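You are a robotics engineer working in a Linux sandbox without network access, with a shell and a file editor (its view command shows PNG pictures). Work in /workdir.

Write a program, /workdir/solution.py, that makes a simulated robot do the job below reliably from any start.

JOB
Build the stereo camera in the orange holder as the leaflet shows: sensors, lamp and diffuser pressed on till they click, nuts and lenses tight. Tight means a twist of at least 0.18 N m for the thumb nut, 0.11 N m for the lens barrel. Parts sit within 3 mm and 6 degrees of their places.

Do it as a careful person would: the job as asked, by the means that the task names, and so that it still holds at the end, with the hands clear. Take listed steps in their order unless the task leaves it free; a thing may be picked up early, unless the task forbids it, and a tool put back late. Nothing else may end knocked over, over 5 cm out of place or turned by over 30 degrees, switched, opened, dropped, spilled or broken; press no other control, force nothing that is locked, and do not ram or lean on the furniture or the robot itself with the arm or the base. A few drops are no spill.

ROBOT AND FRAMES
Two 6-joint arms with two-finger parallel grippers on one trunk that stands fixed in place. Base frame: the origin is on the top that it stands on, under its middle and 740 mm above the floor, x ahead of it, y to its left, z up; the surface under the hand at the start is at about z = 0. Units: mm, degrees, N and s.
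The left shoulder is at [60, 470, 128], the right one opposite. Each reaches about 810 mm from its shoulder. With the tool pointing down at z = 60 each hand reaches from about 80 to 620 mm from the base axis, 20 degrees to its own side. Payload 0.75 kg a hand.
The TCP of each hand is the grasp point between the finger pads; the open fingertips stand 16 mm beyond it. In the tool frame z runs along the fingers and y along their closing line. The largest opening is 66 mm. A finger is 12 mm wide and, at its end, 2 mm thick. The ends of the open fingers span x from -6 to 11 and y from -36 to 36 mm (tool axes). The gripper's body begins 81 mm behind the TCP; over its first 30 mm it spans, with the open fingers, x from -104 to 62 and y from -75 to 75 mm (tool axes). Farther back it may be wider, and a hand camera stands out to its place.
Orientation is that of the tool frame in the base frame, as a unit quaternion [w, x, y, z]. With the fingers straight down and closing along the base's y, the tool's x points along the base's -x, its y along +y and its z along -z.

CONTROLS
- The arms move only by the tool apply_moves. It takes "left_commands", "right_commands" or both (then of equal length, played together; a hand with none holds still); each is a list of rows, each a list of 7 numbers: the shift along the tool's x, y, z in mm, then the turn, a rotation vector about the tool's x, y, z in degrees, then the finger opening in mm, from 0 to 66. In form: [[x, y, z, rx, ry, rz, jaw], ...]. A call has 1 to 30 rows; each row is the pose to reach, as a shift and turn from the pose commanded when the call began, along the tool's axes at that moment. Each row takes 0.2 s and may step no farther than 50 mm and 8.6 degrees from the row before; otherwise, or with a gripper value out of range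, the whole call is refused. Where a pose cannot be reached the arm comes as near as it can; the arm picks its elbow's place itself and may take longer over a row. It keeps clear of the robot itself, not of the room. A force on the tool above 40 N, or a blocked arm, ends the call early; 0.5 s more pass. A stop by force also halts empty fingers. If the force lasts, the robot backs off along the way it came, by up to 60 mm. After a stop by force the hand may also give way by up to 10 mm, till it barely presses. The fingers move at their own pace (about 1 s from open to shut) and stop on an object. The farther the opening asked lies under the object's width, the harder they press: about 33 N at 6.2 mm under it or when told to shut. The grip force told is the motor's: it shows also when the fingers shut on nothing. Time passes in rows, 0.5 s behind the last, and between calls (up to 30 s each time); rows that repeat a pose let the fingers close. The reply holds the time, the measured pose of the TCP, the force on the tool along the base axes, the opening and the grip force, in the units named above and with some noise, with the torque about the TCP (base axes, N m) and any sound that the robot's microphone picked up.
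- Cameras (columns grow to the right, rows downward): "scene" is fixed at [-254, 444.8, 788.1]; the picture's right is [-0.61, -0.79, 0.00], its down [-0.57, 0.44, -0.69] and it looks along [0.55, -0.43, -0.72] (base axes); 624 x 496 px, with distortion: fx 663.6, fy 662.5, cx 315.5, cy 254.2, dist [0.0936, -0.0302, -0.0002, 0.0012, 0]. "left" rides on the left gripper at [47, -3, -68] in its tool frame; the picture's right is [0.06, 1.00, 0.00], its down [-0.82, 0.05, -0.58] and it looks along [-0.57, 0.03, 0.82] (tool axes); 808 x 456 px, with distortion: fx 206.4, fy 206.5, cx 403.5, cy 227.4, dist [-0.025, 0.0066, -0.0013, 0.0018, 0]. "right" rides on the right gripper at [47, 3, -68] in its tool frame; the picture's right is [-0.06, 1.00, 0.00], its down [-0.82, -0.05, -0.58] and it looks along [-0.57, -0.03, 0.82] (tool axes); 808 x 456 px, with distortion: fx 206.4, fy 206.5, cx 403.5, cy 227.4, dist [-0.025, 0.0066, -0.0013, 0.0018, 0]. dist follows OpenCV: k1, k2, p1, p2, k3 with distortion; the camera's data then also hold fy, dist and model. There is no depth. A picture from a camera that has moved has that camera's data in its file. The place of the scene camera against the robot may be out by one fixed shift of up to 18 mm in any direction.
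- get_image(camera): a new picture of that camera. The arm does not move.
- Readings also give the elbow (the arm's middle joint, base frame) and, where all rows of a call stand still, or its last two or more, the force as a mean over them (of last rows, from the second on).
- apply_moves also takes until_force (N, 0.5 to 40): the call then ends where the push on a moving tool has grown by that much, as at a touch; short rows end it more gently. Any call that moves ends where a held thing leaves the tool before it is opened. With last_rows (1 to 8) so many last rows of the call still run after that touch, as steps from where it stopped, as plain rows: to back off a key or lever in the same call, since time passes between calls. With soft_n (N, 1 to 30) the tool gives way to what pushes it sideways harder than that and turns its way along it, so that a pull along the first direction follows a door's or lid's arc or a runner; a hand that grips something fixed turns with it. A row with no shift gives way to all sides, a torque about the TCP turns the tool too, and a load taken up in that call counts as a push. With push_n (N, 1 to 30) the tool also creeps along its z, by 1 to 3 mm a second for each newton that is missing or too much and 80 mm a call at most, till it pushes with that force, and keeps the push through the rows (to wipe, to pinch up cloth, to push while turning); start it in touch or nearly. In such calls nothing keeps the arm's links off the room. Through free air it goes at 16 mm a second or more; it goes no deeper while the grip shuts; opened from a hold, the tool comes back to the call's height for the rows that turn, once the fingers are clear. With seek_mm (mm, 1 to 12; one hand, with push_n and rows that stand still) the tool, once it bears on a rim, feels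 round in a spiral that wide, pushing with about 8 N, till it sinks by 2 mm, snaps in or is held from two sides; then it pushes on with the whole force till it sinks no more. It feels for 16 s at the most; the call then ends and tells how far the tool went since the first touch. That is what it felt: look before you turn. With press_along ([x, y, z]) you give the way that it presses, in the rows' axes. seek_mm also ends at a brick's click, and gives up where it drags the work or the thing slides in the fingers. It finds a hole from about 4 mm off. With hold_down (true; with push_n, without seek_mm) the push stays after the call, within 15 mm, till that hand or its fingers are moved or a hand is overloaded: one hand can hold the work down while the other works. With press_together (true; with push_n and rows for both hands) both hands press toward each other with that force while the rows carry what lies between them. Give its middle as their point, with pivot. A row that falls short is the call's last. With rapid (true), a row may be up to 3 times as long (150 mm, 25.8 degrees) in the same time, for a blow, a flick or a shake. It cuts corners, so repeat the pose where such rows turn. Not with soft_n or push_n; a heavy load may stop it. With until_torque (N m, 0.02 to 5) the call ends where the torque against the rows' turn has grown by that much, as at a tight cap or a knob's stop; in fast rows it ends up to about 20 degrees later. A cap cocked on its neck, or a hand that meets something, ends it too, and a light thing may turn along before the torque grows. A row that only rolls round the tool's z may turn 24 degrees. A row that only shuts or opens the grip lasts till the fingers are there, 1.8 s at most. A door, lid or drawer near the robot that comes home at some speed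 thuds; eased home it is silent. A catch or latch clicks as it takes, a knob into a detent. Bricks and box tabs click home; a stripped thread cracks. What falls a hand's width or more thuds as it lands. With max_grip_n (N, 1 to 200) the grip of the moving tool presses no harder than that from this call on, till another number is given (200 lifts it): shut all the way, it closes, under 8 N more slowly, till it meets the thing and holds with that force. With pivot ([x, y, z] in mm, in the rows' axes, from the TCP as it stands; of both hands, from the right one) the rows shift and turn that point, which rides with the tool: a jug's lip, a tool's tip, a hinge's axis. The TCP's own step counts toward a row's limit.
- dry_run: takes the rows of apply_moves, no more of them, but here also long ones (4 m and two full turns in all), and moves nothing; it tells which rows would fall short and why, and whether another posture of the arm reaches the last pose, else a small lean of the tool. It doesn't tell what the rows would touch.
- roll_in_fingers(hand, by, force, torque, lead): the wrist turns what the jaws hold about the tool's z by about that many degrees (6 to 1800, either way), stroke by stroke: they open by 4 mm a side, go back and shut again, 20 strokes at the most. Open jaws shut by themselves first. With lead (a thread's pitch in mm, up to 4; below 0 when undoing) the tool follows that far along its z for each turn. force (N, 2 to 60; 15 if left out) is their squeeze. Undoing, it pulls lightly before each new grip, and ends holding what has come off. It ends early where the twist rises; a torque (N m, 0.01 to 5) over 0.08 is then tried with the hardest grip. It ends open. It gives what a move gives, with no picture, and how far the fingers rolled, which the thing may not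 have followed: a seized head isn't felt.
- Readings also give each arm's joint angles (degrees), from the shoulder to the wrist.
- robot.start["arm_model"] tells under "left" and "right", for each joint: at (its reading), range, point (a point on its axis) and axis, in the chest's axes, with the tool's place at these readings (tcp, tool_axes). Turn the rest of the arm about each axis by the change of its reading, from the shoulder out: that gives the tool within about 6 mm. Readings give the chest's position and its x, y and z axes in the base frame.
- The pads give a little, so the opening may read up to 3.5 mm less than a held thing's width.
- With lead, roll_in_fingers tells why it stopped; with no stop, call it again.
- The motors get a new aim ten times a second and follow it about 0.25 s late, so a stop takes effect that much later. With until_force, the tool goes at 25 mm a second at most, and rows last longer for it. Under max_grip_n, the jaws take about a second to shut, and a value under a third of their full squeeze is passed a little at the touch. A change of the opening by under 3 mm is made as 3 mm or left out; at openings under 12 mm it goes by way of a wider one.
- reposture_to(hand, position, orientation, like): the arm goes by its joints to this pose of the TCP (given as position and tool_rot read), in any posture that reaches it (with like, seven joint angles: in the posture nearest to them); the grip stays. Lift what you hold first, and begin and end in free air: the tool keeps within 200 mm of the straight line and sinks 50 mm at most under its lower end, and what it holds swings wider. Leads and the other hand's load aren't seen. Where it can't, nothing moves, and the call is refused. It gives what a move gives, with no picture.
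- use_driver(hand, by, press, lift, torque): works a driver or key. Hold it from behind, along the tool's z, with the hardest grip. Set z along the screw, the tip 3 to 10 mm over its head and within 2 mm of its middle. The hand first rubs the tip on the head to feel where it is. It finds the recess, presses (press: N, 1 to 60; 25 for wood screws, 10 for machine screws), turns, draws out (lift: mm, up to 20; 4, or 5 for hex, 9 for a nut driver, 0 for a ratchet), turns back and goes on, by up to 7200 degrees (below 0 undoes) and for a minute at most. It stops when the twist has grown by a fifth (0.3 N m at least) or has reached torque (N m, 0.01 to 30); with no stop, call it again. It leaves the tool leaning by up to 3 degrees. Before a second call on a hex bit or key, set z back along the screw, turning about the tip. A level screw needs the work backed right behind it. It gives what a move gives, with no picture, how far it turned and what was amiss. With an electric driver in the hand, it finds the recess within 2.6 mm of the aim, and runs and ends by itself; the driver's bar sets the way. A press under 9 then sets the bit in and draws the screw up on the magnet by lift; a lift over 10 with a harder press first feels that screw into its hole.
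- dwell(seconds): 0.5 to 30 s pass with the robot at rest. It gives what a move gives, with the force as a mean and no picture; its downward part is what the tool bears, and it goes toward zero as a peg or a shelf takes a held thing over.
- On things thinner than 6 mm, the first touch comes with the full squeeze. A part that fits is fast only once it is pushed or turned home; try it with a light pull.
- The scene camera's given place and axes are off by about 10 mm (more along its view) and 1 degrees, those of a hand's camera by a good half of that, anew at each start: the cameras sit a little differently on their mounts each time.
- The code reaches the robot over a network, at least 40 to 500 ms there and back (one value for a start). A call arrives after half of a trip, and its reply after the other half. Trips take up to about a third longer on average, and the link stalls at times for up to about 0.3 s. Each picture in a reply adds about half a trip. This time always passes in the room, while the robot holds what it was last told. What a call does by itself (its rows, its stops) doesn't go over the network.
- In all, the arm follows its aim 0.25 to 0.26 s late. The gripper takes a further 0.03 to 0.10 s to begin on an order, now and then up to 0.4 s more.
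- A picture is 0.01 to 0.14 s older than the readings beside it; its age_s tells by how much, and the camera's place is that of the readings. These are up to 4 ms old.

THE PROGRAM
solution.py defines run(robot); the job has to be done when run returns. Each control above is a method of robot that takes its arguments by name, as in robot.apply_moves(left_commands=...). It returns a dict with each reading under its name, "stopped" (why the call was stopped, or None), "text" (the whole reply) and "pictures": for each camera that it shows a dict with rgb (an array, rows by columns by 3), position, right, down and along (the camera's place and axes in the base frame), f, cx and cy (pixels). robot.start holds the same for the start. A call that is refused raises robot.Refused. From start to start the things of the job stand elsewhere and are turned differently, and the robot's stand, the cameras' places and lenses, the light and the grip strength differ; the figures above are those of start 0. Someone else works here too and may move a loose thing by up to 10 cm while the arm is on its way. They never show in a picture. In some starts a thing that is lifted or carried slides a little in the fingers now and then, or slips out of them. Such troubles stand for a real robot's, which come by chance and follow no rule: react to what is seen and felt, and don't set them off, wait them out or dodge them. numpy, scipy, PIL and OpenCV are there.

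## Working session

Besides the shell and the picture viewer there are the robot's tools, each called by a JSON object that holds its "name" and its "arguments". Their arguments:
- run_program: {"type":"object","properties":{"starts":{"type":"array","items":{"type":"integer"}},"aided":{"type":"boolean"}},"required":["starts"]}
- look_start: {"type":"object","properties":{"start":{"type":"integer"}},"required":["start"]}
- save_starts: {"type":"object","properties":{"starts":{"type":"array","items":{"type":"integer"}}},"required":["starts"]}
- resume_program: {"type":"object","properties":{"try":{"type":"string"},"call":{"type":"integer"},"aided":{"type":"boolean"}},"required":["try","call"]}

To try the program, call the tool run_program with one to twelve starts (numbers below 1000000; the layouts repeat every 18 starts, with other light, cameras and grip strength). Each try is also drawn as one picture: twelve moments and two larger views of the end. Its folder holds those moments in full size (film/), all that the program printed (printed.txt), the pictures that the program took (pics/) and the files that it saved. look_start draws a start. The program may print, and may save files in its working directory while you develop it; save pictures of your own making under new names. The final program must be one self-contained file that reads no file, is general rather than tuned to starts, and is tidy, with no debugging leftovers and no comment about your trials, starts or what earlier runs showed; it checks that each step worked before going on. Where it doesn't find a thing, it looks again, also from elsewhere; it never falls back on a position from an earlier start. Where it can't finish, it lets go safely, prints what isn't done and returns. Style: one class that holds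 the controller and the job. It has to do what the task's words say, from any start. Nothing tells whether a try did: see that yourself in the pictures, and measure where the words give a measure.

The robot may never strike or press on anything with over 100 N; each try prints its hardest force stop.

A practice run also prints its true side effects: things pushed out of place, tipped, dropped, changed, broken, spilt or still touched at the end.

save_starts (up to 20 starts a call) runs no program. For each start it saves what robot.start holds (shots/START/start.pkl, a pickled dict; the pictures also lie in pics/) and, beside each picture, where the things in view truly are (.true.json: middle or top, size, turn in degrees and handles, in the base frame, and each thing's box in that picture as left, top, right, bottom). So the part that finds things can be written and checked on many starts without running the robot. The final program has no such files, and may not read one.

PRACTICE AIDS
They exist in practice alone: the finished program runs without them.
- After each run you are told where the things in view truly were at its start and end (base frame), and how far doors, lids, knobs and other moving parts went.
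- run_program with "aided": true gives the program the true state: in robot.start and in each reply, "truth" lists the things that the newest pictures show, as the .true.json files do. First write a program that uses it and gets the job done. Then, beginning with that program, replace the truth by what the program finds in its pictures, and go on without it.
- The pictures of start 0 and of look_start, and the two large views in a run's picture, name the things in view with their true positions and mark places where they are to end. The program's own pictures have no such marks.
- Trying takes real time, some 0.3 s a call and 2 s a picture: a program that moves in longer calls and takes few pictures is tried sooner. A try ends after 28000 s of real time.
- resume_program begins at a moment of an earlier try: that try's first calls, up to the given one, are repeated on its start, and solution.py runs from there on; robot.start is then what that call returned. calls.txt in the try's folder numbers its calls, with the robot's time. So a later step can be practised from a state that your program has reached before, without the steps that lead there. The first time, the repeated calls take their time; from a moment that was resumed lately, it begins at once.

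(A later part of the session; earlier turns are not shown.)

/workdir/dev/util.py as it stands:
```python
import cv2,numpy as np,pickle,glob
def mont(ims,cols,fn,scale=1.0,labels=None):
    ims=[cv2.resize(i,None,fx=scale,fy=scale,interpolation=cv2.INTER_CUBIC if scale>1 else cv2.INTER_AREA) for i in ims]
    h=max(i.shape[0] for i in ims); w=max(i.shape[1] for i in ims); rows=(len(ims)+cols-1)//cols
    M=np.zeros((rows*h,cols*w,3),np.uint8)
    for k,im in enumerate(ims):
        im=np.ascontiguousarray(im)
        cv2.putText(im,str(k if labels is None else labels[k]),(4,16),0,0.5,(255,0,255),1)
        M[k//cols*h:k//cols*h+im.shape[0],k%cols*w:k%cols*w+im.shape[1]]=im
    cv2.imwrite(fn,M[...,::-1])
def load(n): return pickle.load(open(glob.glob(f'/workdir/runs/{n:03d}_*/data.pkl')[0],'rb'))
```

```bash
cd /workdir; cat src/g_pick.py src/h_place.py dev/wrap.py dev/exp8.py; cat dev/show.py
```

```text
    # --------------------------------------------------------------------------- taking a part

    def choose_grasp(self, arm, kind, pose, ignored=(), least_room=1.0):
        """The best tool pose for holding a part that has the pose, or None if the arm has none."""
        grip, present = GRIPS[kind.name], arm.joints[5]
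        obstacles, hull, options = self.obstacles(ignored), hand_points(min(grip.width + 14, 66)), []
        for yaw in grip.yaws:
            grasp = pose @ pointing_down(0, 0, grip.tips + TIP, yaw)
            room = clearance(obstacles, mapped(grasp, hull))
            joints = self.joints_for(arm, raised(grasp, kind.size[2] + 15)) if room > least_room else None
            if joints is not None and self.joints_for(arm, grasp) is not None:
                options.append((min(room, 20) - 0.03 * abs(joints[5] - present) - 0.02 * abs(joints[5]), grasp))
        return max(options, key=lambda option: option[0])[1] if options else None

    def pick(self, arm, part):
        """Takes a part that was just measured off the table. Tells whether the hand holds it."""
        grip = GRIPS[part.kind.name]
        grasp = self.choose_grasp(arm, part.kind, self.pose(part), [part])
        if grasp is None:
            return False
        on_part, rise = inv(self.pose(part)) @ grasp, part.kind.size[2] + 12 if part.kind is not BOARD else 25
        arm.jaw = min(grip.width + 14, 66)
        if not self.travel(arm, raised(grasp, rise)):
            return False
        if not self.look(arm, [part]):
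            return False
        grasp = self.pose(part) @ on_part
        self.nudge(arm, raised(grasp, rise), across=1.5, up=5, yaw=2, tries=2)
        self.glide(arm, raised(grasp, 0.5), pace=6)
        if self.nudge(arm, grasp, across=1.0, up=1.3, yaw=1.5, tries=3) or self.nudge(arm, grasp, across=1.8, up=2.3, yaw=3):
            self.set_jaw(arm, 0)
        if not -4.5 < arm.width - grip.width < 2.5:
            self.let_go(arm, grip.width + 14)
            return False
        hold = self.hold_of(arm, part)
        pitch = turn_vector(hold[:3, :3] @ on_part[:3, :3])[1]
        self.attach_to_hand(arm, part, as_pose([hold[0, 3], 0, hold[2, 3], 0, pitch, 0]) @ frame(inv(on_part)[:3, :3]))
        self.glide(arm, self.above(arm, self.pose(arm.tool), 60), pace=8)
        return True

    def attach_to_hand(self, arm, part, hold, doubt=HELD_DOUBT):
        """Takes a part to lie so in the fingers, which pin it down along their closing line."""
        self.attach(part, arm.tool, hold, doubt)
        along = block_diag(hold[:3, :3], hold[:3, :3])
        spread = doubt * [1, 1, 1, 1, 1, 1 if part.kind.period else 0.01]
        self.doubt[np.ix_(part.slot, part.slot)] = along.T @ np.diag(spread ** 2) @ along

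    def hold_of(self, arm, part):
        return inv(self.pose(arm.tool)) @ self.pose(part)

    def check_hold(self, arm, part):
        """Measures how a part lies in the fingers, anew if it has slid. Tells whether it is still held."""
        if arm.width < GRIPS[part.kind.name].width - 8:
            return False
        view = self.picture(arm)
        if self.look(arm, [part], view, least=0.7):
            return True
        hold, tries = self.hold_of(arm, part), []
        before = part.base, self.state.copy(), self.doubt.copy()
        for slide, pitch in itertools.product((0, 5, -4), (0, 6, -6)):
            guess = as_pose([0, 0, slide + TIP, 0, pitch, 0]) @ upright(z=-TIP) @ hold
            self.attach_to_hand(arm, part, guess, SLID_DOUBT)
            tries.append((self.fit(arm, view, [part], self.state).support[0] - 0.002 * len(tries), guess))
        self.attach_to_hand(arm, part, max(tries, key=lambda entry: entry[0])[1], SLID_DOUBT)
        if self.look(arm, [part], view):
            return True
        part.base, self.state, self.doubt = before
        return False

    def let_go(self, arm, opening):
        """Opens the fingers and draws them straight up."""
        self.set_jaw(arm, min(opening, 66))
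        here = self.pose(arm.tool)
        self.glide(arm, self.above(arm, here, max(here[2, 3] + 35, 90)), pace=8)

    # -------------------------------------------------------------------------- setting a part on

    def carrier_for(self, step):
        return next(node for node in [self.holder, *self.parts] if node.kind is step.onto)

    def seat_for(self, arm, part, carrier, spot):
        """How the held part is best turned on a spot of its carrier; None if the arm can't set it there."""
        grasp = self.choose_grasp(arm, part.kind, self.pose(carrier) @ spot, [part])
        if grasp is None:
            return None
        yaw = yaw_of(inv(self.pose(carrier) @ spot) @ grasp @ self.hold_of(arm, part))
        return spot @ upright(yaw=yaw - wrapped(yaw, part.kind.period or 1))

    def goal_for(self, arm, part, carrier, seat, rise=0.0):
        """The tool's pose at which the held part is right over its seat."""
        return raised(self.pose(carrier) @ seat, rise) @ inv(self.hold_of(arm, part))

    def misfit(self, part, carrier, seat):
        """Shift and turn of a part from its seat."""
        return as_six(inv(self.pose(carrier) @ seat) @ self.pose(part))

    def fetch(self, arm, part):
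        self.make_room(arm)
        arm.jaw = 66
        return self.inspect(arm, part) and self.pick(arm, part)

    def free_spots(self, part):
        """Clear places on the table that both arms reach, the nearest to them first."""
        length, width, _ = part.kind.size
        body = np.array([[x, y, 4] for x in np.linspace(-length / 2, length / 2, 13) for y in (-width / 2, 0, width / 2)])
        obstacles, spots = self.obstacles([part]), []
        for x, y, yaw in itertools.product(range(60, 440, 15), range(-120, 121, 15), range(0, 180, 30) if length > width else [0]):
            spot = upright(x, y, 0, yaw)
            stretch = max(radius_of(arm.chain, spot) for arm in self.arms)
            room = clearance(obstacles, mapped(spot, body)) if stretch < 575 and norm([x, y]) > 165 else 0
            if room > 6:
                spots.append((stretch - 2 * min(room, 30), spot))
        for _, spot in sorted(spots, key=lambda entry: entry[0]):
            if all(self.choose_grasp(arm, part.kind, spot, [part], 2.5) is not None for arm in self.arms):
                yield spot

    def put_down(self, arm, part, spot):
        """Stands the held part on the table."""
        seat = self.seat_for(arm, part, None, spot)
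        self.travel(arm, self.goal_for(arm, part, None, seat, 25))
        self.look(arm)
        self.glide(arm, self.goal_for(arm, part, None, seat, -1.5), pace=4)
        self.bear_down(arm, 4)
        place = self.pose(part)
        self.attach(part, None, upright(*place[:2, 3], 0, yaw_of(place)), STANDING_DOUBT)
        self.let_go(arm, GRIPS[part.kind.name].width + 14)

    def bear_down(self, arm, force):
        """Pushes straight down with the force, then eases off. Tells whether a click was heard."""
        joints = arm.joints
        lead = stickiness(arm.chain, joints) * np.sign(self.joints_for(arm, raised(self.pose(arm.tool), -5)) - joints)
        lead[[0, 3, 5]] = 0
        shares = [*np.arange(3, force, 4), force, force, force]
        self.send(arm, in_rows(arm.aim, [self.bearing_down(arm, joints + lead, share) for share in shares]))
        clicked = "snap" in str(self.reply.get("heard"))
        self.pushed = self.reply[arm.hand + "_wrist_force"]
        self.send(arm, in_rows(arm.aim, [self.bearing_down(arm, arm.joints, 1)]))
        return clicked

    def wiggle_down(self, arm, pose, twisting):
        """Lowers the tool to a pose and circles it there from the wrist, so that what has caught slips in."""
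        start, goal = arm.joints, self.joints_for(arm, pose)
        if goal is None:
            return
        lead = stickiness(arm.chain, goal) * np.sign(goal - start) * [0, 1, 1, 0, 1, 0]
        path = [start + (goal - start) * k / 7 + lead for k in range(1, 8)]
        for k, size in enumerate([*np.linspace(0.6, WIGGLE, 16), 0.8 * WIGGLE, 0.6 * WIGGLE, 0.4 * WIGGLE, 0.2 * WIGGLE, 0]):
            circling = np.array([0, 0, 0, np.cos(1.15 * k), np.sin(1.15 * k), twisting * 0.7 * np.sin(1.7 * k)])
            path.append(goal + lead * [0, 1, 1, 0, 0, 0] + size * circling)
        self.send(arm, in_rows(arm.aim, [self.aim_for(arm, joints) for joints in path]))

    def height_over(self, part, carrier, seat):
        """How far the higher end of a part is over its seat."""
        pose = inv(self.pose(carrier) @ seat) @ self.pose(part)
        return pose[2, 3] + abs(pose[2, 0]) * min(part.kind.size[0] / 2, STUD_X)

    def lower(self, arm, part, carrier, seat, entry):
        """Brings the held part over its seat and down into its guides, trying round about if it catches on them."""
        def goal(rise):
            return self.goal_for(arm, part, carrier, seat @ upright(*offset), rise)

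        yaw = 0.35 if part.kind.size[0] > 50 else 1.5
        for offset in SEARCH:
            self.glide(arm, goal(entry + 5), pace=5)
            if not self.check_hold(arm, part):
                return False
            self.nudge(arm, goal(entry + 4.5), across=0.55, up=2.5, yaw=yaw, tries=3)
            self.trace('hover', arm, part, carrier, seat)
            self.wiggle_down(arm, goal(max(entry - 10, -2)), part.kind.size[0] > 50)
            self.trace('entry', arm, part, carrier, seat)
            if not self.check_hold(arm, part):
                return False
            self.trace('seen', arm, part, carrier, seat)
            if self.height_over(part, carrier, seat) < entry - 2.2:
                return True
        return False


# ================= development wrapper =================
import pickle, time, os, glob, io, sys
np.set_printoptions(precision=2, suppress=True, linewidth=220)
KINDS = {k.name: k for k in list(globals().values()) if isinstance(k, Kind)}
class Pk(pickle.Pickler):
    def persistent_id(s, o):
        if isinstance(o, Kind): return ('kind', o.name)
        if isinstance(o, Chain): return ('chain', tuple(o))
        if isinstance(o, Chart): return ('none', 0)
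class Up(pickle.Unpickler):
    def persistent_load(s, p): return KINDS[p[1]] if p[0] == 'kind' else Chain(*p[1]) if p[0] == 'chain' else None
class Spy:
    def __init__(s, robot, n=0): s.r = robot; s.n = n; s.start = robot.start; s.Refused = robot.Refused; s.truth = robot.start.get('truth'); s.f = open('log.txt', 'w'); s.t = 0
    def __getattr__(s, name):
        def f(**k):
            r = getattr(s.r, name)(**k); s.n += 1; s.truth = r.get('truth') or s.truth; s.t = r.get('time_s', s.t)
            if name == 'get_image': s.pic = r['pictures'][k['camera']]
            else:
                known = ('position', 'tool_rot', 'wrist_force', 'ft_torque', 'width', 'finger_force', 'joint angles', 'elbow', 'mean force', 'axes', 'time_s', 'stopped', 'text', 'pictures', 'truth', 'z of', 'so far')
                ex = {a: b for a, b in r.items() if not a.endswith(known)}
                if ex or r.get('stopped'): s.log('   *', name, {a: b for a, b in k.items() if 'commands' not in a}, r.get('stopped'), ex)
            return r
        return f
    def log(s, *a): print(f'{s.n} {s.t:.0f}s', *a, file=s.f, flush=True)
class Dev(CameraBuilder):
    def __init__(s, robot, mark=None):
        if mark:
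            s.__dict__.update(Up(open('/workdir/runs/' + mark, 'rb')).load()); s.robot = Spy(robot, s.calls); s.note(robot.start)
        else: CameraBuilder.__init__(s, Spy(robot))
        s.log = s.robot.log; s.records = []
    def mark(s, name):
        s.calls = s.robot.n
        Pk(open(f'{s.robot.n}.pkl', 'wb')).dump({k: v for k, v in s.__dict__.items() if k not in ('robot', 'log', 'records')}); s.log('MARK', name)
    def fit(s, arm, view, nodes, state):
        F = CameraBuilder.fit(s, arm, view, nodes, state); cam = s.locate(arm.camera, F.state)[0]
        if len(nodes) == 1 and nodes[0].carrier is arm.tool: return F
        s.log('  fit', arm.hand[0], 'd', pose_gap(s.locate(arm.tool, F.state)[0], s.pose(arm.tool)).round(1), *[f'{n.kind.name[:4]}:{q:.2f}' for n, q in zip(nodes, F.support) if q > 0 or n.carrier is arm.tool])
        e = s.measure(arm, view, nodes, F.state, 2)
        rec = dict(n=s.robot.n, hand=arm.hand, rgb=np.clip(view.rgb, 0, 255).astype(np.uint8), view=(view.focal, view.centre, view.distortion, np.packbits(view.covered)), joints=arm.joints, tool=s.locate(arm.tool, F.state)[0], cam=cam, sway=F.state[arm.tool.slot],
                   items=[(n.kind.name, inv(cam) @ s.locate(n, F.state)[0], q) for n, q in zip(nodes, F.support)], truth=s.robot.truth,
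                   dots=None if e is None else (project(view, e.points), e.sharp & (np.abs(e.distance) < 1)))
        pickle.dump(rec, open(f'fit{s.robot.n:04d}.pkl', 'wb'))
        return F
    def trace(s, tag, arm, part, carrier, seat): s.log('  ', tag, s.misfit(part, carrier, seat).round(1), s.state_of(arm))
    def truth(s, name): s.log('   truth', [(t['centre'], t['foot_top_z'], t['yaw'], t['tilt']) for t in s.robot.truth or [] if name in t['name']])
    def check_hold(s, arm, part):
        h = s.hold_of(arm, part); b = part.base; s.quiet = 0; r = CameraBuilder.check_hold(s, arm, part)
        if part.base is not b or not r: s.log('  SLID', r, pose_gap(s.hold_of(arm, part), h).round(1), 'w', arm.width)
        return r
    def state_of(s, arm):
        r = s.reply; h = arm.hand
        return f"F{np.array(r[h+'_wrist_force']).round()} w{arm.width} g{r[h+'_finger_force']}"
def traced(name):
    def f(s, *a, **k):
        r = getattr(CameraBuilder, name)(s, *a, **k); arm = a[0] if a and hasattr(a[0], 'hand') else None; ex = []
        for x in a[1:] if arm else a:
            if isinstance(x, np.ndarray) and x.shape == (4, 4) and arm: ex += [x[:3, 3].round(), 'gap', pose_gap(x, s.pose(arm.tool)).round(1)]
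            elif hasattr(x, 'kind'): ex += [x.kind.name, None if x.base is None else as_six(inv(s.pose(x.carrier)) @ s.pose(x) if x.carrier is None or s.is_built(x) else inv(s.pose(x)) @ s.pose(x.carrier) @ np.diag([-1, 1, -1, 1])).round(1)]
            elif isinstance(x, Kind): ex += [x.name]
            elif isinstance(x, (int, float)): ex += [round(x, 1)]
        s.log(name, arm.hand[0] if arm else '', *ex, '->', r if isinstance(r, (bool, np.bool_, type(None), float, str)) else '.', s.state_of(arm) if arm and name not in ('travel', 'inspect') else ''); return r
    setattr(Dev, name, f)
for name in 'travel inspect pick survey settle install relay press screw verify search step'.split():
    if hasattr(CameraBuilder, name): traced(name)
def fetch_for(c,step,x):
    carrier=c.carrier_for(step); spot=upright(x,0,step.height); P=c.pose(carrier)@spot; opts=[]
    for arm in c.arms:
        if c.choose_grasp(arm,step.kind,P) is None: continue
        for p in c.parts:
            if p.kind is step.kind and p.carrier is None and p.base is not None:
                opts.append((radius_of(arm.chain,P)+150*(c.choose_grasp(arm,p.kind,c.pose(p),[p]) is None),arm,p))
    _,arm,p=min(opts,key=lambda o:o[0])
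    if c.choose_grasp(arm,p.kind,c.pose(p),[p]) is None:
        other=c.arms[arm is c.arms[0]]; s=next(c.free_spots(p)); c.log('relay',as_six(s))
        assert c.fetch(other,p); c.put_down(other,p,s)
    assert c.fetch(arm,p)
    c.check_hold(arm,p); seat=c.seat_for(arm,p,carrier,spot)
    return arm,p,carrier,seat
def run(robot):
    c=Dev(robot); c.survey()
    for step in STEPS[:5]:
      for x in step.places:
        arm,p,carrier,seat=fetch_for(c,step,x); G=lambda r:c.goal_for(arm,p,carrier,seat,r); M=lambda t:c.trace(t,arm,p,carrier,seat)
        c.travel(arm,G(step.entry+25)); c.check_hold(arm,p); c.cur=arm,p,carrier,seat; c.mark('high '+p.kind.name)
        if step.fixing=='screw': return
        assert c.lower(arm,p,carrier,seat,step.entry)
        c.glide(arm,G(-1),pace=3); M('down'); c.bear_down(arm,4); M('borne'); c.log(c.pushed)
        if step.fixing=='click':
            for f in (10,16,22):
                k=c.bear_down(arm,f); M(f'pushed {f} {c.pushed}')
                if k: break
        c.check_hold(arm,p); M('seen'); c.truth(p.kind.name)
        c.attach(p,carrier,seat,SEATED_DOUBT); c.let_go(arm,GRIPS[p.kind.name].width+12); c.look(arm); M('free'); c.truth(p.kind.name); c.mark('placed '+p.kind.name)
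import sys,pickle,glob,cv2,numpy as np
from util import mont
# show.py run x0,y0,w,h zoom cols n1 n2 ...
d=glob.glob(f'/workdir/runs/{sys.argv[1]}*')[0]; x,y,w,h=map(int,sys.argv[2].split(',')); z=float(sys.argv[3]); ims=[]; L=[]
for n in sys.argv[5:]:
    dd=d
    if ':' in n: dd=glob.glob(f'/workdir/runs/{n.split(":")[0]}*')[0]; n=n.split(':')[1]
    r=pickle.load(open(f'{dd}/fit{int(n.rstrip("r")):04d}.pkl','rb')); im=cv2.resize(r['rgb'][y:y+h,x:x+w],None,fx=z,fy=z,interpolation=cv2.INTER_CUBIC)
    if r['dots'] and not n.endswith('r'):
        for u,g in zip(*r['dots']): cv2.circle(im,tuple(np.round((u-[x,y])*z+(z-1)/2).astype(int)),1,(0,255,0) if g else (255,0,255),-1)
    ims.append(im); L.append(n)
mont(ims,int(sys.argv[4]),'/workdir/v/a.png',labels=L)
```

```bash
cd /workdir/runs; cut -c1-230 014_start0/log.txt | grep -v "^[0-9]* [0-9]*s travel" | tail -120
```

```text
30 70s   fit l d [ 0.1 -0.2 -0.5 -0.   0.   0. ] hold:0.99 hous:0.80
30 70s    hover [ 0.4  0.5 11.5  0.3 -0.3  0. ] F[  6. -11.  -0.] w53.8 g32.3
31 78s    entry [ 1.7 -0.3 -1.   0.2 -0.4 -0.2] F[-1.  1.  5.] w53.8 g32.5
32 78s   fit l d [ 0.   0.1  0.2  0.  -0.1  0. ] hold:0.91 hous:0.85
32 78s    seen [ 1.4 -0.1 -0.8  0.2 -0.3 -0.3] F[-1.  1.  5.] w53.8 g32.5
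33 80s    down [ 0.8 -0.5 -0.5 -0.  -0.1  0.1] F[-3.  4. -4.] w53.8 g32.6
35 84s    borne [ 1.3 -0.2 -0.9 -0.1 -0.2 -0. ] F[-1.  0. -1.] w53.8 g33.2
35 84s [-6.9, 9.9, 7.2]
36 84s   fit l d [-0.1  0.1  0.1  0.   0.   0. ] hold:0.90 hous:0.91
36 84s    seen [ 1.4 -0.1 -0.8 -0.  -0.2 -0. ] F[-1.  0. -1.] w53.8 g33.2
36 84s    truth [([340.0, -20.0, 32.0], [8.0, 55.0], -90.0, 0)]
39 89s   fit l d [ 0.1  0.1  0.1  0.  -0.1  0. ] hold:1.00 hous:0.93
39 89s    free [ 1.3  0.3 -1.2  0.4 -0.5 -0. ] F[-1.  2. -1.] w65.8 g0.1
39 89s    truth [([340.0, -20.0, 32.0], [8.0, 55.0], -90.0, 0)]
39 89s MARK placed housing
41 94s   fit l d [ 0.   0.6 -0.5  0.3 -0.1  0. ] hold:1.00 boar:0.96
41 94s inspect l board [312.8 212.5   0.    0.   -0.  124.5] -> True 
43 99s   fit l d [-0.2 -0.3 -0.9  0.   0.  -0. ] hold:0.70 hous:0.34 boar:0.90
47 109s pick l board [ -0.    0.4  21.3   0.1   0.1 -90. ] -> True F[ 3. -3.  0.] w22.9 g33.0
48 109s   fit l d [ 0.   0.1 -0.   0.   0.   0. ] hold:0.72 hous:0.57 boar:0.97
50 114s   fit l d [-0.1 -0.2 -0.4 -0.2 -0.  -0. ] hold:0.97 hous:0.72 boar:0.96
50 114s MARK high board
52 118s   fit l d [ 0.1 -0.1 -0.  -0.  -0.  -0. ] hold:0.52 hous:0.90 boar:0.98
54 122s    hover [ 0.3  0.4 34.5  0.2 -0.  -0.1] F[-5. 10. -3.] w22.9 g32.8
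55 129s    entry [ 1.2  1.5 14.   0.5 -0.7  0.1] F[-8. 13. -3.] w22.9 g32.8
56 129s   fit l d [-0.1 -0.2  0.  -0.1  0.  -0. ] hold:0.82 hous:0.87 boar:0.95
56 129s    seen [ 0.8  1.6 13.9  0.7 -0.8  0.1] F[-8. 13. -3.] w22.9 g32.8
57 133s    down [ 0.  -0.8  1.  -0.3  0.1  0. ] F[ 2. -5.  2.] w22.9 g33.3
59 136s    borne [-0.2 -0.4  0.8 -0.3  0.3 -0. ] F[-2.  3. -1.] w22.9 g33.2
59 136s [5.9, -10.4, 18.4]
60 136s   fit l d [-0.1 -0.1 -0.4 -0.   0.  -0. ] hold:0.78 hous:0.53 boar:0.95
60 136s    seen [-0.1 -0.3  0.5 -0.3  0.3 -0. ] F[-2.  3. -1.] w22.9 g33.2
60 136s    truth [([340.0, -19.0, 32.0], [24.0, 39.0], -90.0, 0)]
63 141s   fit l d [ 0.1 -0.1 -0.1 -0.  -0.  -0. ] hold:0.98 hous:0.41 boar:0.90
63 141s    free [-0.2 -0.2  0.6 -0.1  0.1 -0.1] F[ 5. -8.  2.] w35.8 g0.1
63 141s    truth [([340.0, -19.0, 32.0], [24.0, 39.0], -90.0, 0)]
63 141s MARK placed board
65 145s   fit l d [-0.2 -0.1 -0.1  0.   0.   0. ] hold:0.98 hous:0.88 boar:0.91 sens:0.93
65 145s inspect l sensor [414.4 131.5  -0.   -0.   -0.   36.9] -> True 
67 150s   fit l d [-0.2 -0.4 -0.1 -0.  -0.   0.1] hold:1.00 hous:0.50 boar:0.17 sens:1.00
71 160s pick l sensor [ 0.2 -0.  19.9  0.  -0.  -0. ] -> True F[-5.  4. -2.] w21.3 g32.9
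72 160s   fit l d [ 0.1  0.  -0.   0.  -0.1 -0. ] hold:1.00 hous:0.77 boar:0.42 sens:1.00
74 164s   fit l d [-0.1 -0.3 -0.3 -0.1  0.1 -0.1] hold:0.90 hous:0.60 boar:0.90 sens:1.00
74 164s MARK high sensor
76 168s   fit l d [ 0.1 -0.5  0.  -0.1  0.   0. ] hold:0.86 hous:0.51 boar:0.93 sens:0.92
77 171s    hover [ 0.4 -0.2  7.6 -0.1 -0.  -0. ] F[ 6. -9.  0.] w21.3 g32.9
78 177s    entry [-0.  -0.   1.2 -0.1 -0.2 -0.1] F[-4.  7.  6.] w21.3 g33.1
79 177s   fit l d [-0.1  0.2 -0.2  0.1  0.  -0. ] hold:0.85 hous:0.52 boar:0.93 sens:1.00
79 177s    seen [-0.2  0.3  1.1  0.1 -0.1 -0. ] F[-4.  7.  6.] w21.3 g33.1
80 180s    down [-0.4  0.2  1.4  0.   0.   0. ] F[-5.  9. -2.] w21.3 g32.3
82 183s    borne [-0.3 -0.2  1.1 -0.1 -0.1  0. ] F[ 1. -3.  3.] w21.3 g33.0
82 183s [-1.0, 1.3, 12.9]
83 185s    * apply_moves {} None {'heard': 'snap'}
84 186s    pushed 10 [5.3, -8.4, 25.9] [-0.4  0.1  0.  -0.1 -0.   0.1] F[-0. -0.  2.] w21.3 g33.2
85 186s   fit l d [ 0.1 -0.  -0.1  0.  -0.  -0. ] hold:0.85 hous:0.51 boar:0.89 sens:1.00
85 186s    seen [-0.2  0.1 -0.  -0.1  0.   0.1] F[-0. -0.  2.] w21.3 g33.2
85 186s    truth [([340.0, 17.0, 33.0], [26.0, 39.0], 0.0, 0), ([462.0, 266.0, 7.0], [0.0, 13.0], 33.0, 0)]
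88 191s   fit l d [ 0.1  0.1 -0.  -0.   0.   0. ] hold:0.94 hous:0.52 boar:0.90 sens:1.00
88 191s    free [-0.2  0.   0.2  0.  -0.1 -0.2] F[-2.  4. -1.] w33.3 g0.0
88 191s    truth [([340.0, 17.0, 33.0], [26.0, 39.0], 0.0, 0), ([462.0, 266.0, 7.0], [0.0, 13.0], 33.0, 0)]
88 191s MARK placed sensor
88 191s relay [180.   0.   0.   0.   0.   0.]
90 196s   fit l d [ 0.1  0.1 -0.1  0.1 -0.1 -0. ] hold:1.00 hous:0.25 sens:0.97
90 196s inspect l sensor [463.9 268.4  -0.   -0.   -0.   33. ] -> True 
92 201s   fit l d [-0.  -0.2 -0.1 -0.   0.   0. ] sens:1.00
96 211s pick l sensor [-0.4 -0.  19.4  0.   0.  -0. ] -> True F[-1.  1. -1.] w21.3 g33.2
98 217s   fit l d [ 0.1 -0.1  0.  -0.   0.  -0. ] hold:0.83 hous:0.62 boar:1.00 sens:0.75 sens:0.95
106 241s   fit r d [ 2.3 -0.  -1.9 -0.2  0.3 -0.1] hold:0.95 hous:0.52 boar:0.90 sens:1.00 sens:1.00
106 241s inspect r sensor [ 179.     0.6   -0.     0.    -0.  -179.9] -> True 
108 244s   fit r d [ 0.3  0.2  0.3 -0.   0.   0. ] hold:1.00 hous:0.53 sens:1.00
111 252s pick r sensor [ -0.7   0.   19.4   0.2   0.  180. ] -> True F[-0. -5. -2.] w21.3 g32.6
112 252s   fit r d [ 0.2  0.1 -0.1 -0.   0.1 -0. ] hold:1.00 hous:0.45 boar:1.00 sens:1.00 sens:1.00
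114 257s   fit r d [ 0.2  1.  -0.3 -0.2  0.  -0.1] hold:0.84 hous:0.58 boar:0.92 sens:1.00 sens:1.00
114 257s MARK high sensor
116 261s   fit r d [ 0.2  0.2  0.   0.  -0.1  0. ] hold:0.74 hous:0.42 boar:0.85 sens:1.00 sens:1.00
117 264s    hover [ 0.4  0.3  8.4  0.1  0.  -0.3] F[-0. -1. -2.] w21.3 g33.3
118 270s    entry [-0.6 -0.4  1.1 -0.2  0.2  0. ] F[ 4.  6. 12.] w21.3 g33.0
119 270s   fit r d [-0.1 -0.2 -0.2 -0.  -0.   0. ] hold:0.66 hous:0.20 boar:0.37 sens:0.53 sens:1.00
119 270s    seen [-0.5 -0.2  1.  -0.2  0.1  0.1] F[ 4.  6. 12.] w21.3 g33.0
120 273s    down [-0.5  0.2  1.2 -0.1  0.1  0.1] F[-4. -5. -3.] w21.3 g33.3
122 276s    borne [-0.7  0.1  1.  -0.3  0.3  0.1] F[ 1. -0.  2.] w21.3 g33.3
122 276s [5.3, 7.9, 17.7]
123 278s    * apply_moves {} None {'heard': 'snap'}
124 279s    pushed 10 [3.4, 6.1, 25.0] [-0.5  0.2 -0.1 -0.4  0.2  0. ] F[-2. -3.  2.] w21.3 g33.1
125 279s   fit r d [-0.3  0.1  0.1 -0.1 -0.   0.1] hold:0.54 hous:0.42 boar:0.88 sens:0.95 sens:1.00
125 279s    seen [-0.1  0.1 -0.1 -0.3  0.1  0.1] F[-2. -3.  2.] w21.3 g33.1
125 279s    truth [([341.0, 16.0, 33.0], [26.0, 40.0], -1.0, 0), ([341.0, -56.0, 33.0], [26.0, 39.0], 0.0, 0)]
128 284s   fit r d [-0.4  0.1 -0.1  0.   0.1  0.1] hold:0.74 hous:0.84 boar:0.93 sens:1.00 sens:1.00
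128 284s    free [ 0.1  0.1  0.6  0.1 -0.2  0.2] F[ 5. 10.  2.] w33.3 g0.0
128 284s    truth [([341.0, 16.0, 33.0], [26.0, 39.0], -1.0, 0), ([341.0, -56.0, 33.0], [26.0, 39.0], 0.0, 0)]
128 284s MARK placed sensor
130 289s   fit r d [-0.1  0.   0.6  0.1  0.   0.1] hold:0.81 hous:0.76 boar:0.93 sens:0.94 sens:0.97 cove:0.95
130 289s inspect r cover [ 380.2 -244.2   -0.    -0.    -0.    95.1] -> True 
132 296s   fit r d [ 0.3  0.   0.5  0.1 -0.1  0.1] hold:0.98 hous:0.69 boar:0.78 cove:0.89
135 305s pick r cover [-0.   0.  22.6 -0.  -0.1  0. ] -> True F[ 3.  3. -2.] w53.4 g33.0
136 305s   fit r d [ 0. -0. -0. -0. -0.  0.] hold:1.00 hous:0.58 cove:0.82
138 310s   fit r d [-0. -0. -0. -0.  0. -0.] cove:0.81
138 310s MARK high cover
140 313s   fit r d [-0. -0. -0. -0.  0. -0.] cove:0.84
143 320s    hover [ 0.5 -0.8 40.6 -0.2 -0.1  0.1] F[ 2.  3. -2.] w53.4 g32.9
144 326s    entry [-3.2  2.7 18.2  0.7  0.9  0.1] F[-4. -5. -0.] w53.4 g32.7
145 326s   fit r d [ 0.  0.  0.  0. -0. -0.] cove:0.84
145 326s    seen [-3.2  2.7 18.2  0.7  0.8  0.1] F[-4. -5. -0.] w53.4 g32.7
146 330s    down [-0.2 -0.2  2.3 -0.   0.1  0.1] F[4. 7. 2.] w53.4 g32.9
148 333s    borne [-0.3  0.   2.3 -0.  -0.1  0.1] F[-1. -1. -1.] w53.4 g32.4
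148 333s [-0.1, 0.0, 11.6]
149 333s   fit r d [-0. -0.  0. -0. -0. -0.] cove:0.79
149 333s    seen [-0.3  0.   2.3 -0.1 -0.1  0.1] F[-1. -1. -1.] w53.4 g32.4
149 333s    truth [([340.0, -20.0, 37.0], [22.0, 51.0], -90.0, 0)]
152 339s   fit r d [-0.1 -0.2 -0.3 -0.1 -0.1  0. ] hold:0.99 hous:0.81 cove:0.83
152 339s    free [-0.6 -0.1  3.3 -0.4  0.   0. ] F[5. 8. 4.] w65.9 g0.0
152 339s    truth [([340.0, -20.0, 37.0], [22.0, 51.0], -90.0, 0)]
152 339s MARK placed cover
155 350s   fit l d [ 0.  -0.   0.2 -0.1 -0.1  0. ] hold:1.00 hous:0.45 cove:0.90 nut:0.83
155 350s inspect l nut [ 229.3  -74.2   -0.     0.     0.  -177. ] -> True 
157 354s   fit l d [ 0.1 -0.2  0.1 -0.1 -0.  -0. ] hold:0.99 hous:0.35 cove:0.97 nut:0.90
162 366s pick l nut [  0.7  -0.2  18.1  -0.3   0.  165. ] -> True F[-3.  9. -4.] w24.2 g33.3
163 366s   fit l d [ 0.1  0.1  0.2  0.  -0.1  0. ] hold:0.96 hous:0.41 cove:0.90 nut:1.00
165 371s   fit l d [-0.2 -0.1 -0.2  0.   0.1 -0. ] hold:0.92 hous:0.71 cove:0.86 nut:1.00
165 371s MARK high nut
```

```bash
cd /workdir/runs; cut -c1-200 014_start1/log.txt | grep -v "^[0-9]* [0-9]*s travel" | tail -60; grep -n "\*" 014_start2/log.txt | cut -c1-250; grep -h "MARK high nut" 014_start*/log.txt
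```

```text
32 70s    entry [ 0.4  0.2  3.7 -0.3  0.1 -0.1] F[-5.  6.  9.] w53.8 g24.8
33 70s   fit l d [-0.1  0.1  0.   0.   0.   0. ] hold:0.87 hous:0.38
33 70s   fit l d [-0.1  0.1  0.1  0.   0.   0. ] hold:0.96 hous:0.70
33 70s   SLID True [-0.  -0.1 -0.7  0.5 -2.1  0.2] w 53.8
33 70s    seen [ 0.4  0.3  4.5  0.2  2.2 -0.3] F[-5.  6.  9.] w53.8 g24.8
35 73s   fit l d [-0. -0. -0.  0.  0.  0.] hold:0.99 hous:0.73
38 78s    hover [ 0.6 -0.2 12.7  0.  -0.   0.1] F[-1.  2. -4.] w53.8 g25.0
39 85s    entry [-0.8 -0.9  3.6 -0.5  0.3  0. ] F[-2.  4.  8.] w53.8 g24.8
40 85s   fit l d [-0.1  0.  -0.1  0.   0.   0. ] hold:0.90 hous:0.34
40 85s   fit l d [-0.1 -0.  -0.   0.   0.   0. ] hold:0.95 hous:0.69
40 85s   SLID True [-0.   0.  -1.2  0.5 -1.8 -0. ] w 53.8
40 85s    seen [-0.8 -0.7  4.7  0.   2.1  0. ] F[-2.  4.  8.] w53.8 g24.8
42 88s   fit l d [ 0.1 -0.   0.  -0.  -0.  -0. ] hold:0.97 hous:0.72
45 93s    hover [ 1.2 -1.  13.1 -0.2  0.  -0.2] F[ 1. -0. -4.] w53.8 g25.0
46 99s    entry [ 0.6 -0.5  3.7 -0.4  0.3  0. ] F[-2.  2. 10.] w53.8 g24.8
47 99s   fit l d [-0.1  0.  -0.   0.   0.  -0. ] hold:0.92 hous:0.39
47 99s   fit l d [-0.1  0.   0.   0.   0.  -0. ] hold:0.97 hous:0.69
47 99s   SLID True [-0.  -0.  -0.7  0.6 -1.8  0. ] w 53.8
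47 99s    seen [ 0.6 -0.3  4.4  0.2  2.1 -0. ] F[-2.  2. 10.] w53.8 g24.8
49 102s   fit l d [ 0.1 -0.   0.  -0.  -0.   0. ] hold:0.99 hous:0.71
52 108s    hover [-0.8  0.6 12.3 -0.   0.1 -0. ] F[-2.  2. -4.] w53.8 g24.9
53 114s    entry [-1.6 -0.7  3.6 -0.4  0.3  0. ] F[-2.  2.  7.] w53.8 g24.9
54 114s   fit l d [-0.  0. -0.  0.  0. -0.] hold:0.91 hous:0.32
54 114s   fit l d [-0.  0. -0.  0.  0. -0.] hold:0.97 hous:0.66
54 114s   SLID True [ 0.1 -0.  -1.1  0.3 -2.   0. ] w 53.8
54 114s    seen [-1.6 -0.6  4.6 -0.1  2.3 -0.1] F[-2.  2.  7.] w53.8 g24.9
56 117s   fit l d [ 0.1 -0.   0.1 -0.  -0.  -0. ] hold:0.99 hous:0.71
59 122s    hover [ 0.4  0.9 14.7  0.  -0.1 -0. ] F[-2.  4. -4.] w53.8 g25.0
60 128s    entry [-0.1  0.1  4.4 -0.3  0.3 -0.2] F[-3.  5. 12.] w53.8 g25.0
61 128s   fit l d [ 0.   0.  -0.1  0.  -0.  -0. ] hold:0.90 hous:0.38
61 128s   fit l d [ 0.   0.  -0.1  0.  -0.  -0. ] hold:0.96 hous:0.67
61 128s   SLID True [ 0.3 -0.  -0.5  0.1 -2.1  0.1] w 53.8
61 128s    seen [ 0.2  0.2  4.9 -0.2  2.3 -0.4] F[-3.  5. 12.] w53.8 g25.0
63 131s   fit l d [ 0. -0. -0. -0. -0. -0.] hold:1.00 hous:0.65
63 131s   fit l d [ 0.1 -0.   0.  -0.  -0.  -0. ] hold:1.00 hous:0.66
63 131s   SLID True [-0.5 -0.   0.2  0.  -0.3  0. ] w 53.8
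64 133s    hover [-0.4 -0.8 13.6 -0.1  0.   0.2] F[ 3. -3. -1.] w53.8 g24.5
65 140s    entry [-0.2  0.   4.3  0.   0.2 -0.4] F[-4.  6. 11.] w53.8 g24.9
66 140s   fit l d [ 0.   0.   0.1  0.  -0.   0. ] hold:0.92 hous:0.44
66 140s   fit l d [0.  0.  0.1 0.  0.  0. ] hold:1.00 hous:0.66
66 140s   SLID True [ 0.3  0.  -0.3 -0.2 -2.1 -0. ] w 53.8
66 140s    seen [ 0.  -0.   4.7 -0.2  2.3 -0.5] F[-4.  6. 11.] w53.8 g24.9
68 143s   fit l d [-0.1 -0.   0.   0.   0.   0. ] hold:0.99 hous:0.64
68 143s   fit l d [-0.1 -0.   0.   0.   0.   0. ] hold:0.99 hous:0.64
68 143s   SLID True [-0.1  0.  -0.  -0.  -0.3  0. ] w 53.8
68 143s    hover [ 1.3 -0.2 12.4  0.2  0.2  0.1] F[ 4. -6. -2.] w53.8 g25.3
69 150s    entry [ 1.2  0.2  4.9 -0.   0.3 -0.4] F[ 2. -3. 18.] w53.8 g25.4
70 150s   fit l d [ 0.1 -0.  -0.   0.  -0.   0. ] hold:0.70 hous:0.45
70 150s   fit l d [ 0.1  0.  -0.   0.  -0.   0. ] hold:0.99 hous:0.68
70 150s   SLID True [-0.   0.  -0.2  0.  -2.1 -0. ] w 53.8
70 150s    seen [ 1.2  0.1  5.  -0.   2.4 -0.5] F[ 2. -3. 18.] w53.8 g25.4
72 153s   fit l d [ 0.1 -0.   0.1 -0.  -0.  -0. ] hold:0.99 hous:0.66
72 153s   fit l d [ 0.1 -0.   0.1 -0.  -0.  -0. ] hold:0.99 hous:0.67
72 153s   SLID True [ 0.  -0.   0.   0.1 -0.3  0.1] w 53.8
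73 155s    hover [-1.2 -0.  13.5  0.2  0.1 -0.2] F[ 2. -2. -1.] w53.8 g25.0
74 161s    entry [-2.1 -0.1  5.5 -0.2  0.3 -0.3] F[-3.  5. 11.] w53.8 g25.6
75 161s   fit l d [ 0.   0.  -0.1  0.  -0.   0. ] hold:0.92 hous:0.41
75 161s   fit l d [ 0.  0. -0.  0. -0.  0.] hold:0.97 hous:0.67
75 161s   SLID True [-0.2  0.  -0.1 -0.6 -2.2 -0.1] w 53.8
75 161s    seen [-2.2 -0.1  5.5 -0.8  2.5 -0.4] F[-3.  5. 11.] w53.8 g25.6
112:115 236s    * apply_moves {} None {'heard': 'snap'}
138:138 279s    * apply_moves {} None {'heard': 'snap'}
143:143 286s    * apply_moves {} stopped in row 7 (left hand): the force on the tool passed its limit at 43 N (the readings are from after the stop); the commanded pose is now the measured one {'stopped in row 7 (left hand)': 'the force on the tool p
165 371s MARK high nut
186 367s MARK high nut
209 430s MARK high nut
```

```bash
cd /workdir/runs; sed -n '135,150p' 014_start2/log.txt | cut -c1-330; head -32 014_start1/log.txt | cut -c1-200 | tail -14; cd /workdir/dev; python3 show.py 014_start1 0,0,808,456 1 2 $(ls ../runs/014_start1/fit*.pkl | sed 's/.*fit0*//;s/.pkl//' | awk '$1>=22 && $1<=33' | head -4)
```

```text
135 274s   fit l d [ 0.1 -0.2 -0.1 -0.  -0.   0. ] hold:0.72 hous:0.75 boar:0.85 sens:1.00 sens:0.83
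135 274s    seen [ 0.3 -0.   1.  -0.1 -0.1  0.2] F[0. 1. 7.] w21.0 g33.5
136 276s    down [-0.6 -0.3  1.1 -0.1  0.2 -0.1] F[0. 0. 0.] w21.0 g32.5
138 279s    * apply_moves {} None {'heard': 'snap'}
138 279s    borne [-0.4 -0.4 -0.1 -0.2  0.2 -0.1] F[ 1.  2. -1.] w21.0 g32.7
138 279s [4.1, -6.6, 17.0]
140 281s    pushed 10 [5.1, -8.0, 24.8] [-0.2 -0.2 -0.3 -0.2  0.2 -0.1] F[ 2. -2.  0.] w21.0 g32.6
142 284s    pushed 16 [4.6, -5.3, 32.8] [ 0.1  0.1 -2.1 -0.3  0.3 -0. ] F[ 1. -2.  2.] w21.0 g33.4
143 286s    * apply_moves {} stopped in row 7 (left hand): the force on the tool passed its limit at 43 N (the readings are from after the stop); the commanded pose is now the measured one {'stopped in row 7 (left hand)': 'the force on the tool passed its limit at 43 N (the readings are from after the stop); the commanded pose i
144 287s    pushed 22 [-0.6, -0.1, 4.1] [ 0.3  0.  -2.2 -0.4  0.2 -0. ] F[ 1. -3.  3.] w21.0 g32.7
145 287s   fit l d [ 0.2 -0.2  0.  -0.   0.   0. ] hold:0.73 hous:0.83 boar:0.78 sens:1.00 sens:0.30
145 287s   fit l d [ 0.2 -0.2  0.  -0.   0.   0. ] hold:0.73 hous:0.83 boar:0.78 sens:1.00 sens:0.85
145 287s   SLID True [-0.  -0.  -2.  -0.   1.   0.1] w 21.0
145 287s    seen [ 0.1 -0.2 -0.1 -0.4 -0.8 -0.1] F[ 1. -3.  3.] w21.0 g32.7
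145 287s    truth [([340.0, -56.0, 33.0], [26.0, 39.0], -90.0, 0), ([340.0, 16.0, 33.0], [26.0, 39.0], 0.0, 0)]
148 292s   fit l d [-0.1  0.1 -0.1 -0.   0.  -0. ] hold:1.00 hous:0.91 boar:0.40 sens:0.57 sens:0.88
22 46s pick l housing [  0.1   0.   19.3  -0.1   0.  180. ] -> True F[ 1. -6. -0.] w53.8 g25.7
23 46s   fit l d [-0.   0.1  0.  -0.   0.  -0. ] hous:0.67
23 46s   fit l d [ 0.  0.  0. -0. -0.  0.] hous:0.73
23 46s   SLID True [ 0.5 -0.  -1.3 -0.1  0.7 -0.3] w 53.8
25 56s travel l [347. 128.  60.] gap [ 0.3 -0.2  1.8 -0.1 -0.3  0.1] -> True 
26 56s   fit l d [ 0.2 -0.1 -0.2  0.1 -0.  -0. ] hold:1.00 hous:0.71
26 56s MARK high housing
28 58s   fit l d [ 0.3 -0.3 -0.6  0.1  0.   0.1] hold:0.97 hous:0.69
28 58s   fit l d [ 0.3 -0.2 -0.6  0.1  0.   0. ] hold:0.97 hous:0.69
28 58s   SLID True [ 0.2 -0.1 -0.3  0.2  0.2  0.1] w 53.8
31 64s    hover [-0.2 -0.2 12.4  0.1  0.  -0.2] F[ 4. -6. -2.] w53.8 g25.1
32 70s    entry [ 0.4  0.2  3.7 -0.3  0.1 -0.1] F[-5.  6.  9.] w53.8 g24.8
33 70s   fit l d [-0.1  0.1  0.   0.   0.   0. ] hold:0.87 hous:0.38
33 70s   fit l d [-0.1  0.1  0.1  0.   0.   0. ] hold:0.96 hous:0.70
```

View /workdir/v/a.png

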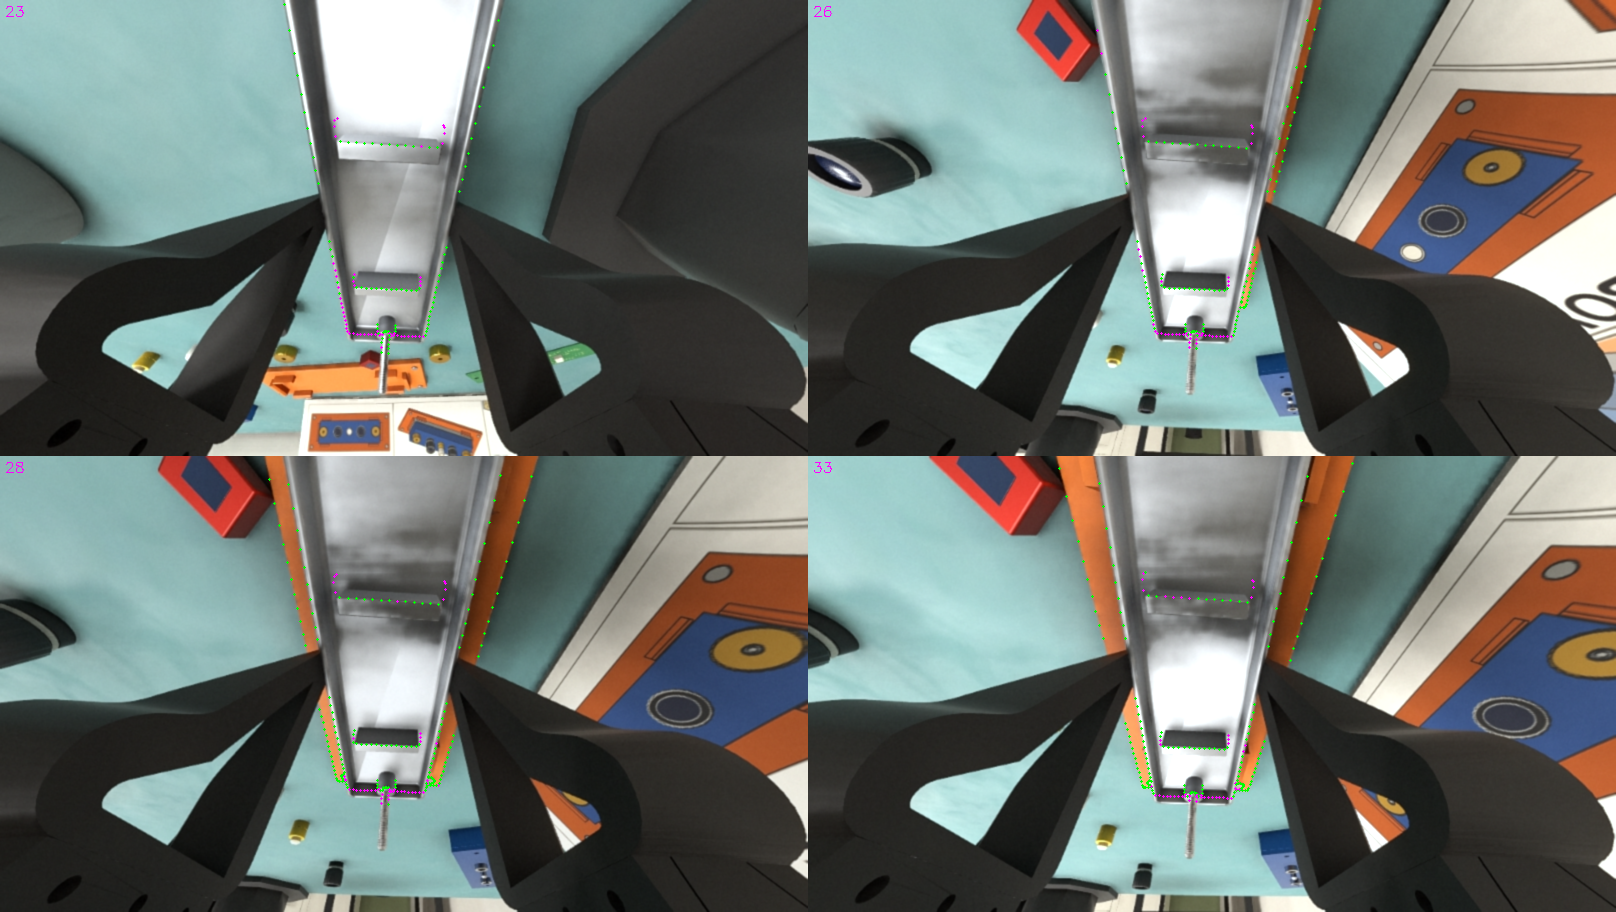

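```bash
cd /workdir/runs; head -19 014_start1/log.txt | cut -c1-200 | tail -8; cd /workdir/dev; python3 show.py 014_start1 200,0,408,456 1.5 2 $(ls ../runs/014_start1/fit*.pkl | sed 's/.*fit0*//;s/.pkl//' | awk '$1>=14 && $1<=22' | tail -2); cat t_hous4.py; cat bp.py; cat lib.py | head -40
```

```text
14 26s survey  -> True 
15 34s travel r [ 230. -400.  190.] gap [ 0.6 -0.2  0.2 -0.3  0.1 -0.2] -> True 
16 36s travel l [ 39. 263. 170.] gap [ 1.   0.3 -0.1 -0.  -0.1  0. ] -> True 
17 36s   fit l d [-0.   0.2 -0.1  0.  -0.   0.1] hold:0.93 hous:0.64
17 36s inspect l housing [ 47.6 263.2  -0.   -0.    0.  167.3] -> True 
18 40s travel l [ 48. 263.  43.] gap [ 0.5 -0.4  0.1 -0.   0.  -0.1] -> True 
19 40s   fit l d [ 0.1  0.2 -0.5  0.   0.  -0. ] hous:0.59
22 46s pick l housing [  0.1   0.   19.3  -0.1   0.  180. ] -> True F[ 1. -6. -0.] w53.8 g25.7
from lib import *
from types import SimpleNamespace as NS
ims=[];L=[]
for s in (27,32):
    st,out=pickle.load(open(f'/workdir/runs/007_start{s}/data.pkl','rb'))
    c=CameraBuilder(NS(start=st))
    for arm in c.arms:
        h=arm.hand
        for p,r in [(st['pictures'][h],st)]+[(o[1],o[2]) for o in out if o[0]==h]:
            c.note(r); v=c.view_of(arm,p); old=c.state.copy(); c.sight_holder(arm,v)
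            if (old!=c.state).any() and c.holder.support<.8:
                u=project(v,(inv(c.pose(arm.camera))@c.pose(c.holder))[:3,3]); ims.append(cv2.getRectSubPix(overlay(c,arm,v,[c.holder],c.state),(520,330),tuple(map(float,u*2)))); L.append(f'{s} {h} {c.holder.support:.2f}')
mont(ims,3,'/workdir/v/a.png',labels=L)
from lib import *
def rec(run,n): return pickle.load(open(glob.glob(f'/workdir/runs/{run}*/fit{n:04d}.pkl')[0],'rb'))
def view_of(r):
    f,c,d,cov=r['view']; return View(r['rgb'].astype(np.float32),f,c,d,np.unpackbits(cov)[:456*808].reshape(456,808))
def back(r,name,u,z):
    v=view_of(r); P=[p for n,p,q in r['items'] if n==name][0]; K=np.array([[v.focal[0],0,v.centre[0]],[0,v.focal[1],v.centre[1]],[0,0,1]])
    x=cv2.undistortPoints(np.array([[u]],float),K,v.distortion)[0,0]; I=inv(P); d=I[:3,:3]@np.r_[x,1]; return (I[:3,3]+d*(z-I[2,3])/d[2]).round(1)
if __name__=='__main__':
    r=rec('013_start1',23); U=lambda x,y:(310+(x-.8)/2.6,90+(y-.8)/2.6)
    for t,(x,y),z in [('near far-top L',(68,114),16),('near far-top R',(346,133),16),('near near-top L',(68,65),16),('near near-top R',(349,82),16),('far far-top L',(113,506),16),('far far-top R',(285,512),16),('far near-top L',(113,484),16),('far near-top R',(286,492),16),('far base L',(122,443),2),('far base R',(280,452),2),('shoulder L',(173,620),16),('shoulder R',(221,620),16)]: print(t,back(r,'housing',U(x,y),z))
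import sys,glob,pickle,time,json
sys.path.insert(0,'/workdir/dev')
from util import mont,load
exec(compile(''.join(open(f).read() for f in sorted(glob.glob('/workdir/src/[a-z]_*.py'))),'src','exec'))
np.set_printoptions(precision=2,suppress=True,linewidth=200)
NAMES={'camera housing':HOUSING,'camera board':BOARD,'camera cover':COVER,'image sensor':SENSOR,'thumb nut':NUT,'lens barrel':LENS,'fill lamp':LAMP,'lamp diffuser':DIFFUSER,'camera leaflet':LEAFLET}
def rd(r,h):
    w,x,y,z=r[h+'_tool_rot']; return frame(Rotation.from_quat([x,y,z,w]).as_matrix(),r[h+'_position'])
def overlay(c,arm,view,nodes,state,z=2):
    e=c.measure(arm,view,nodes,state,2); im=cv2.resize(np.clip(view.rgb,0,255).astype(np.uint8),None,fx=z,fy=z,interpolation=cv2.INTER_CUBIC)
    if e is not None:
        for u,g in zip(project(view,e.points),e.sharp&(np.abs(e.distance)<1)): cv2.circle(im,tuple(np.round(u*z+(z-1)/2).astype(int)),1,(0,255,0) if g else (255,0,255),-1)
    return im
```

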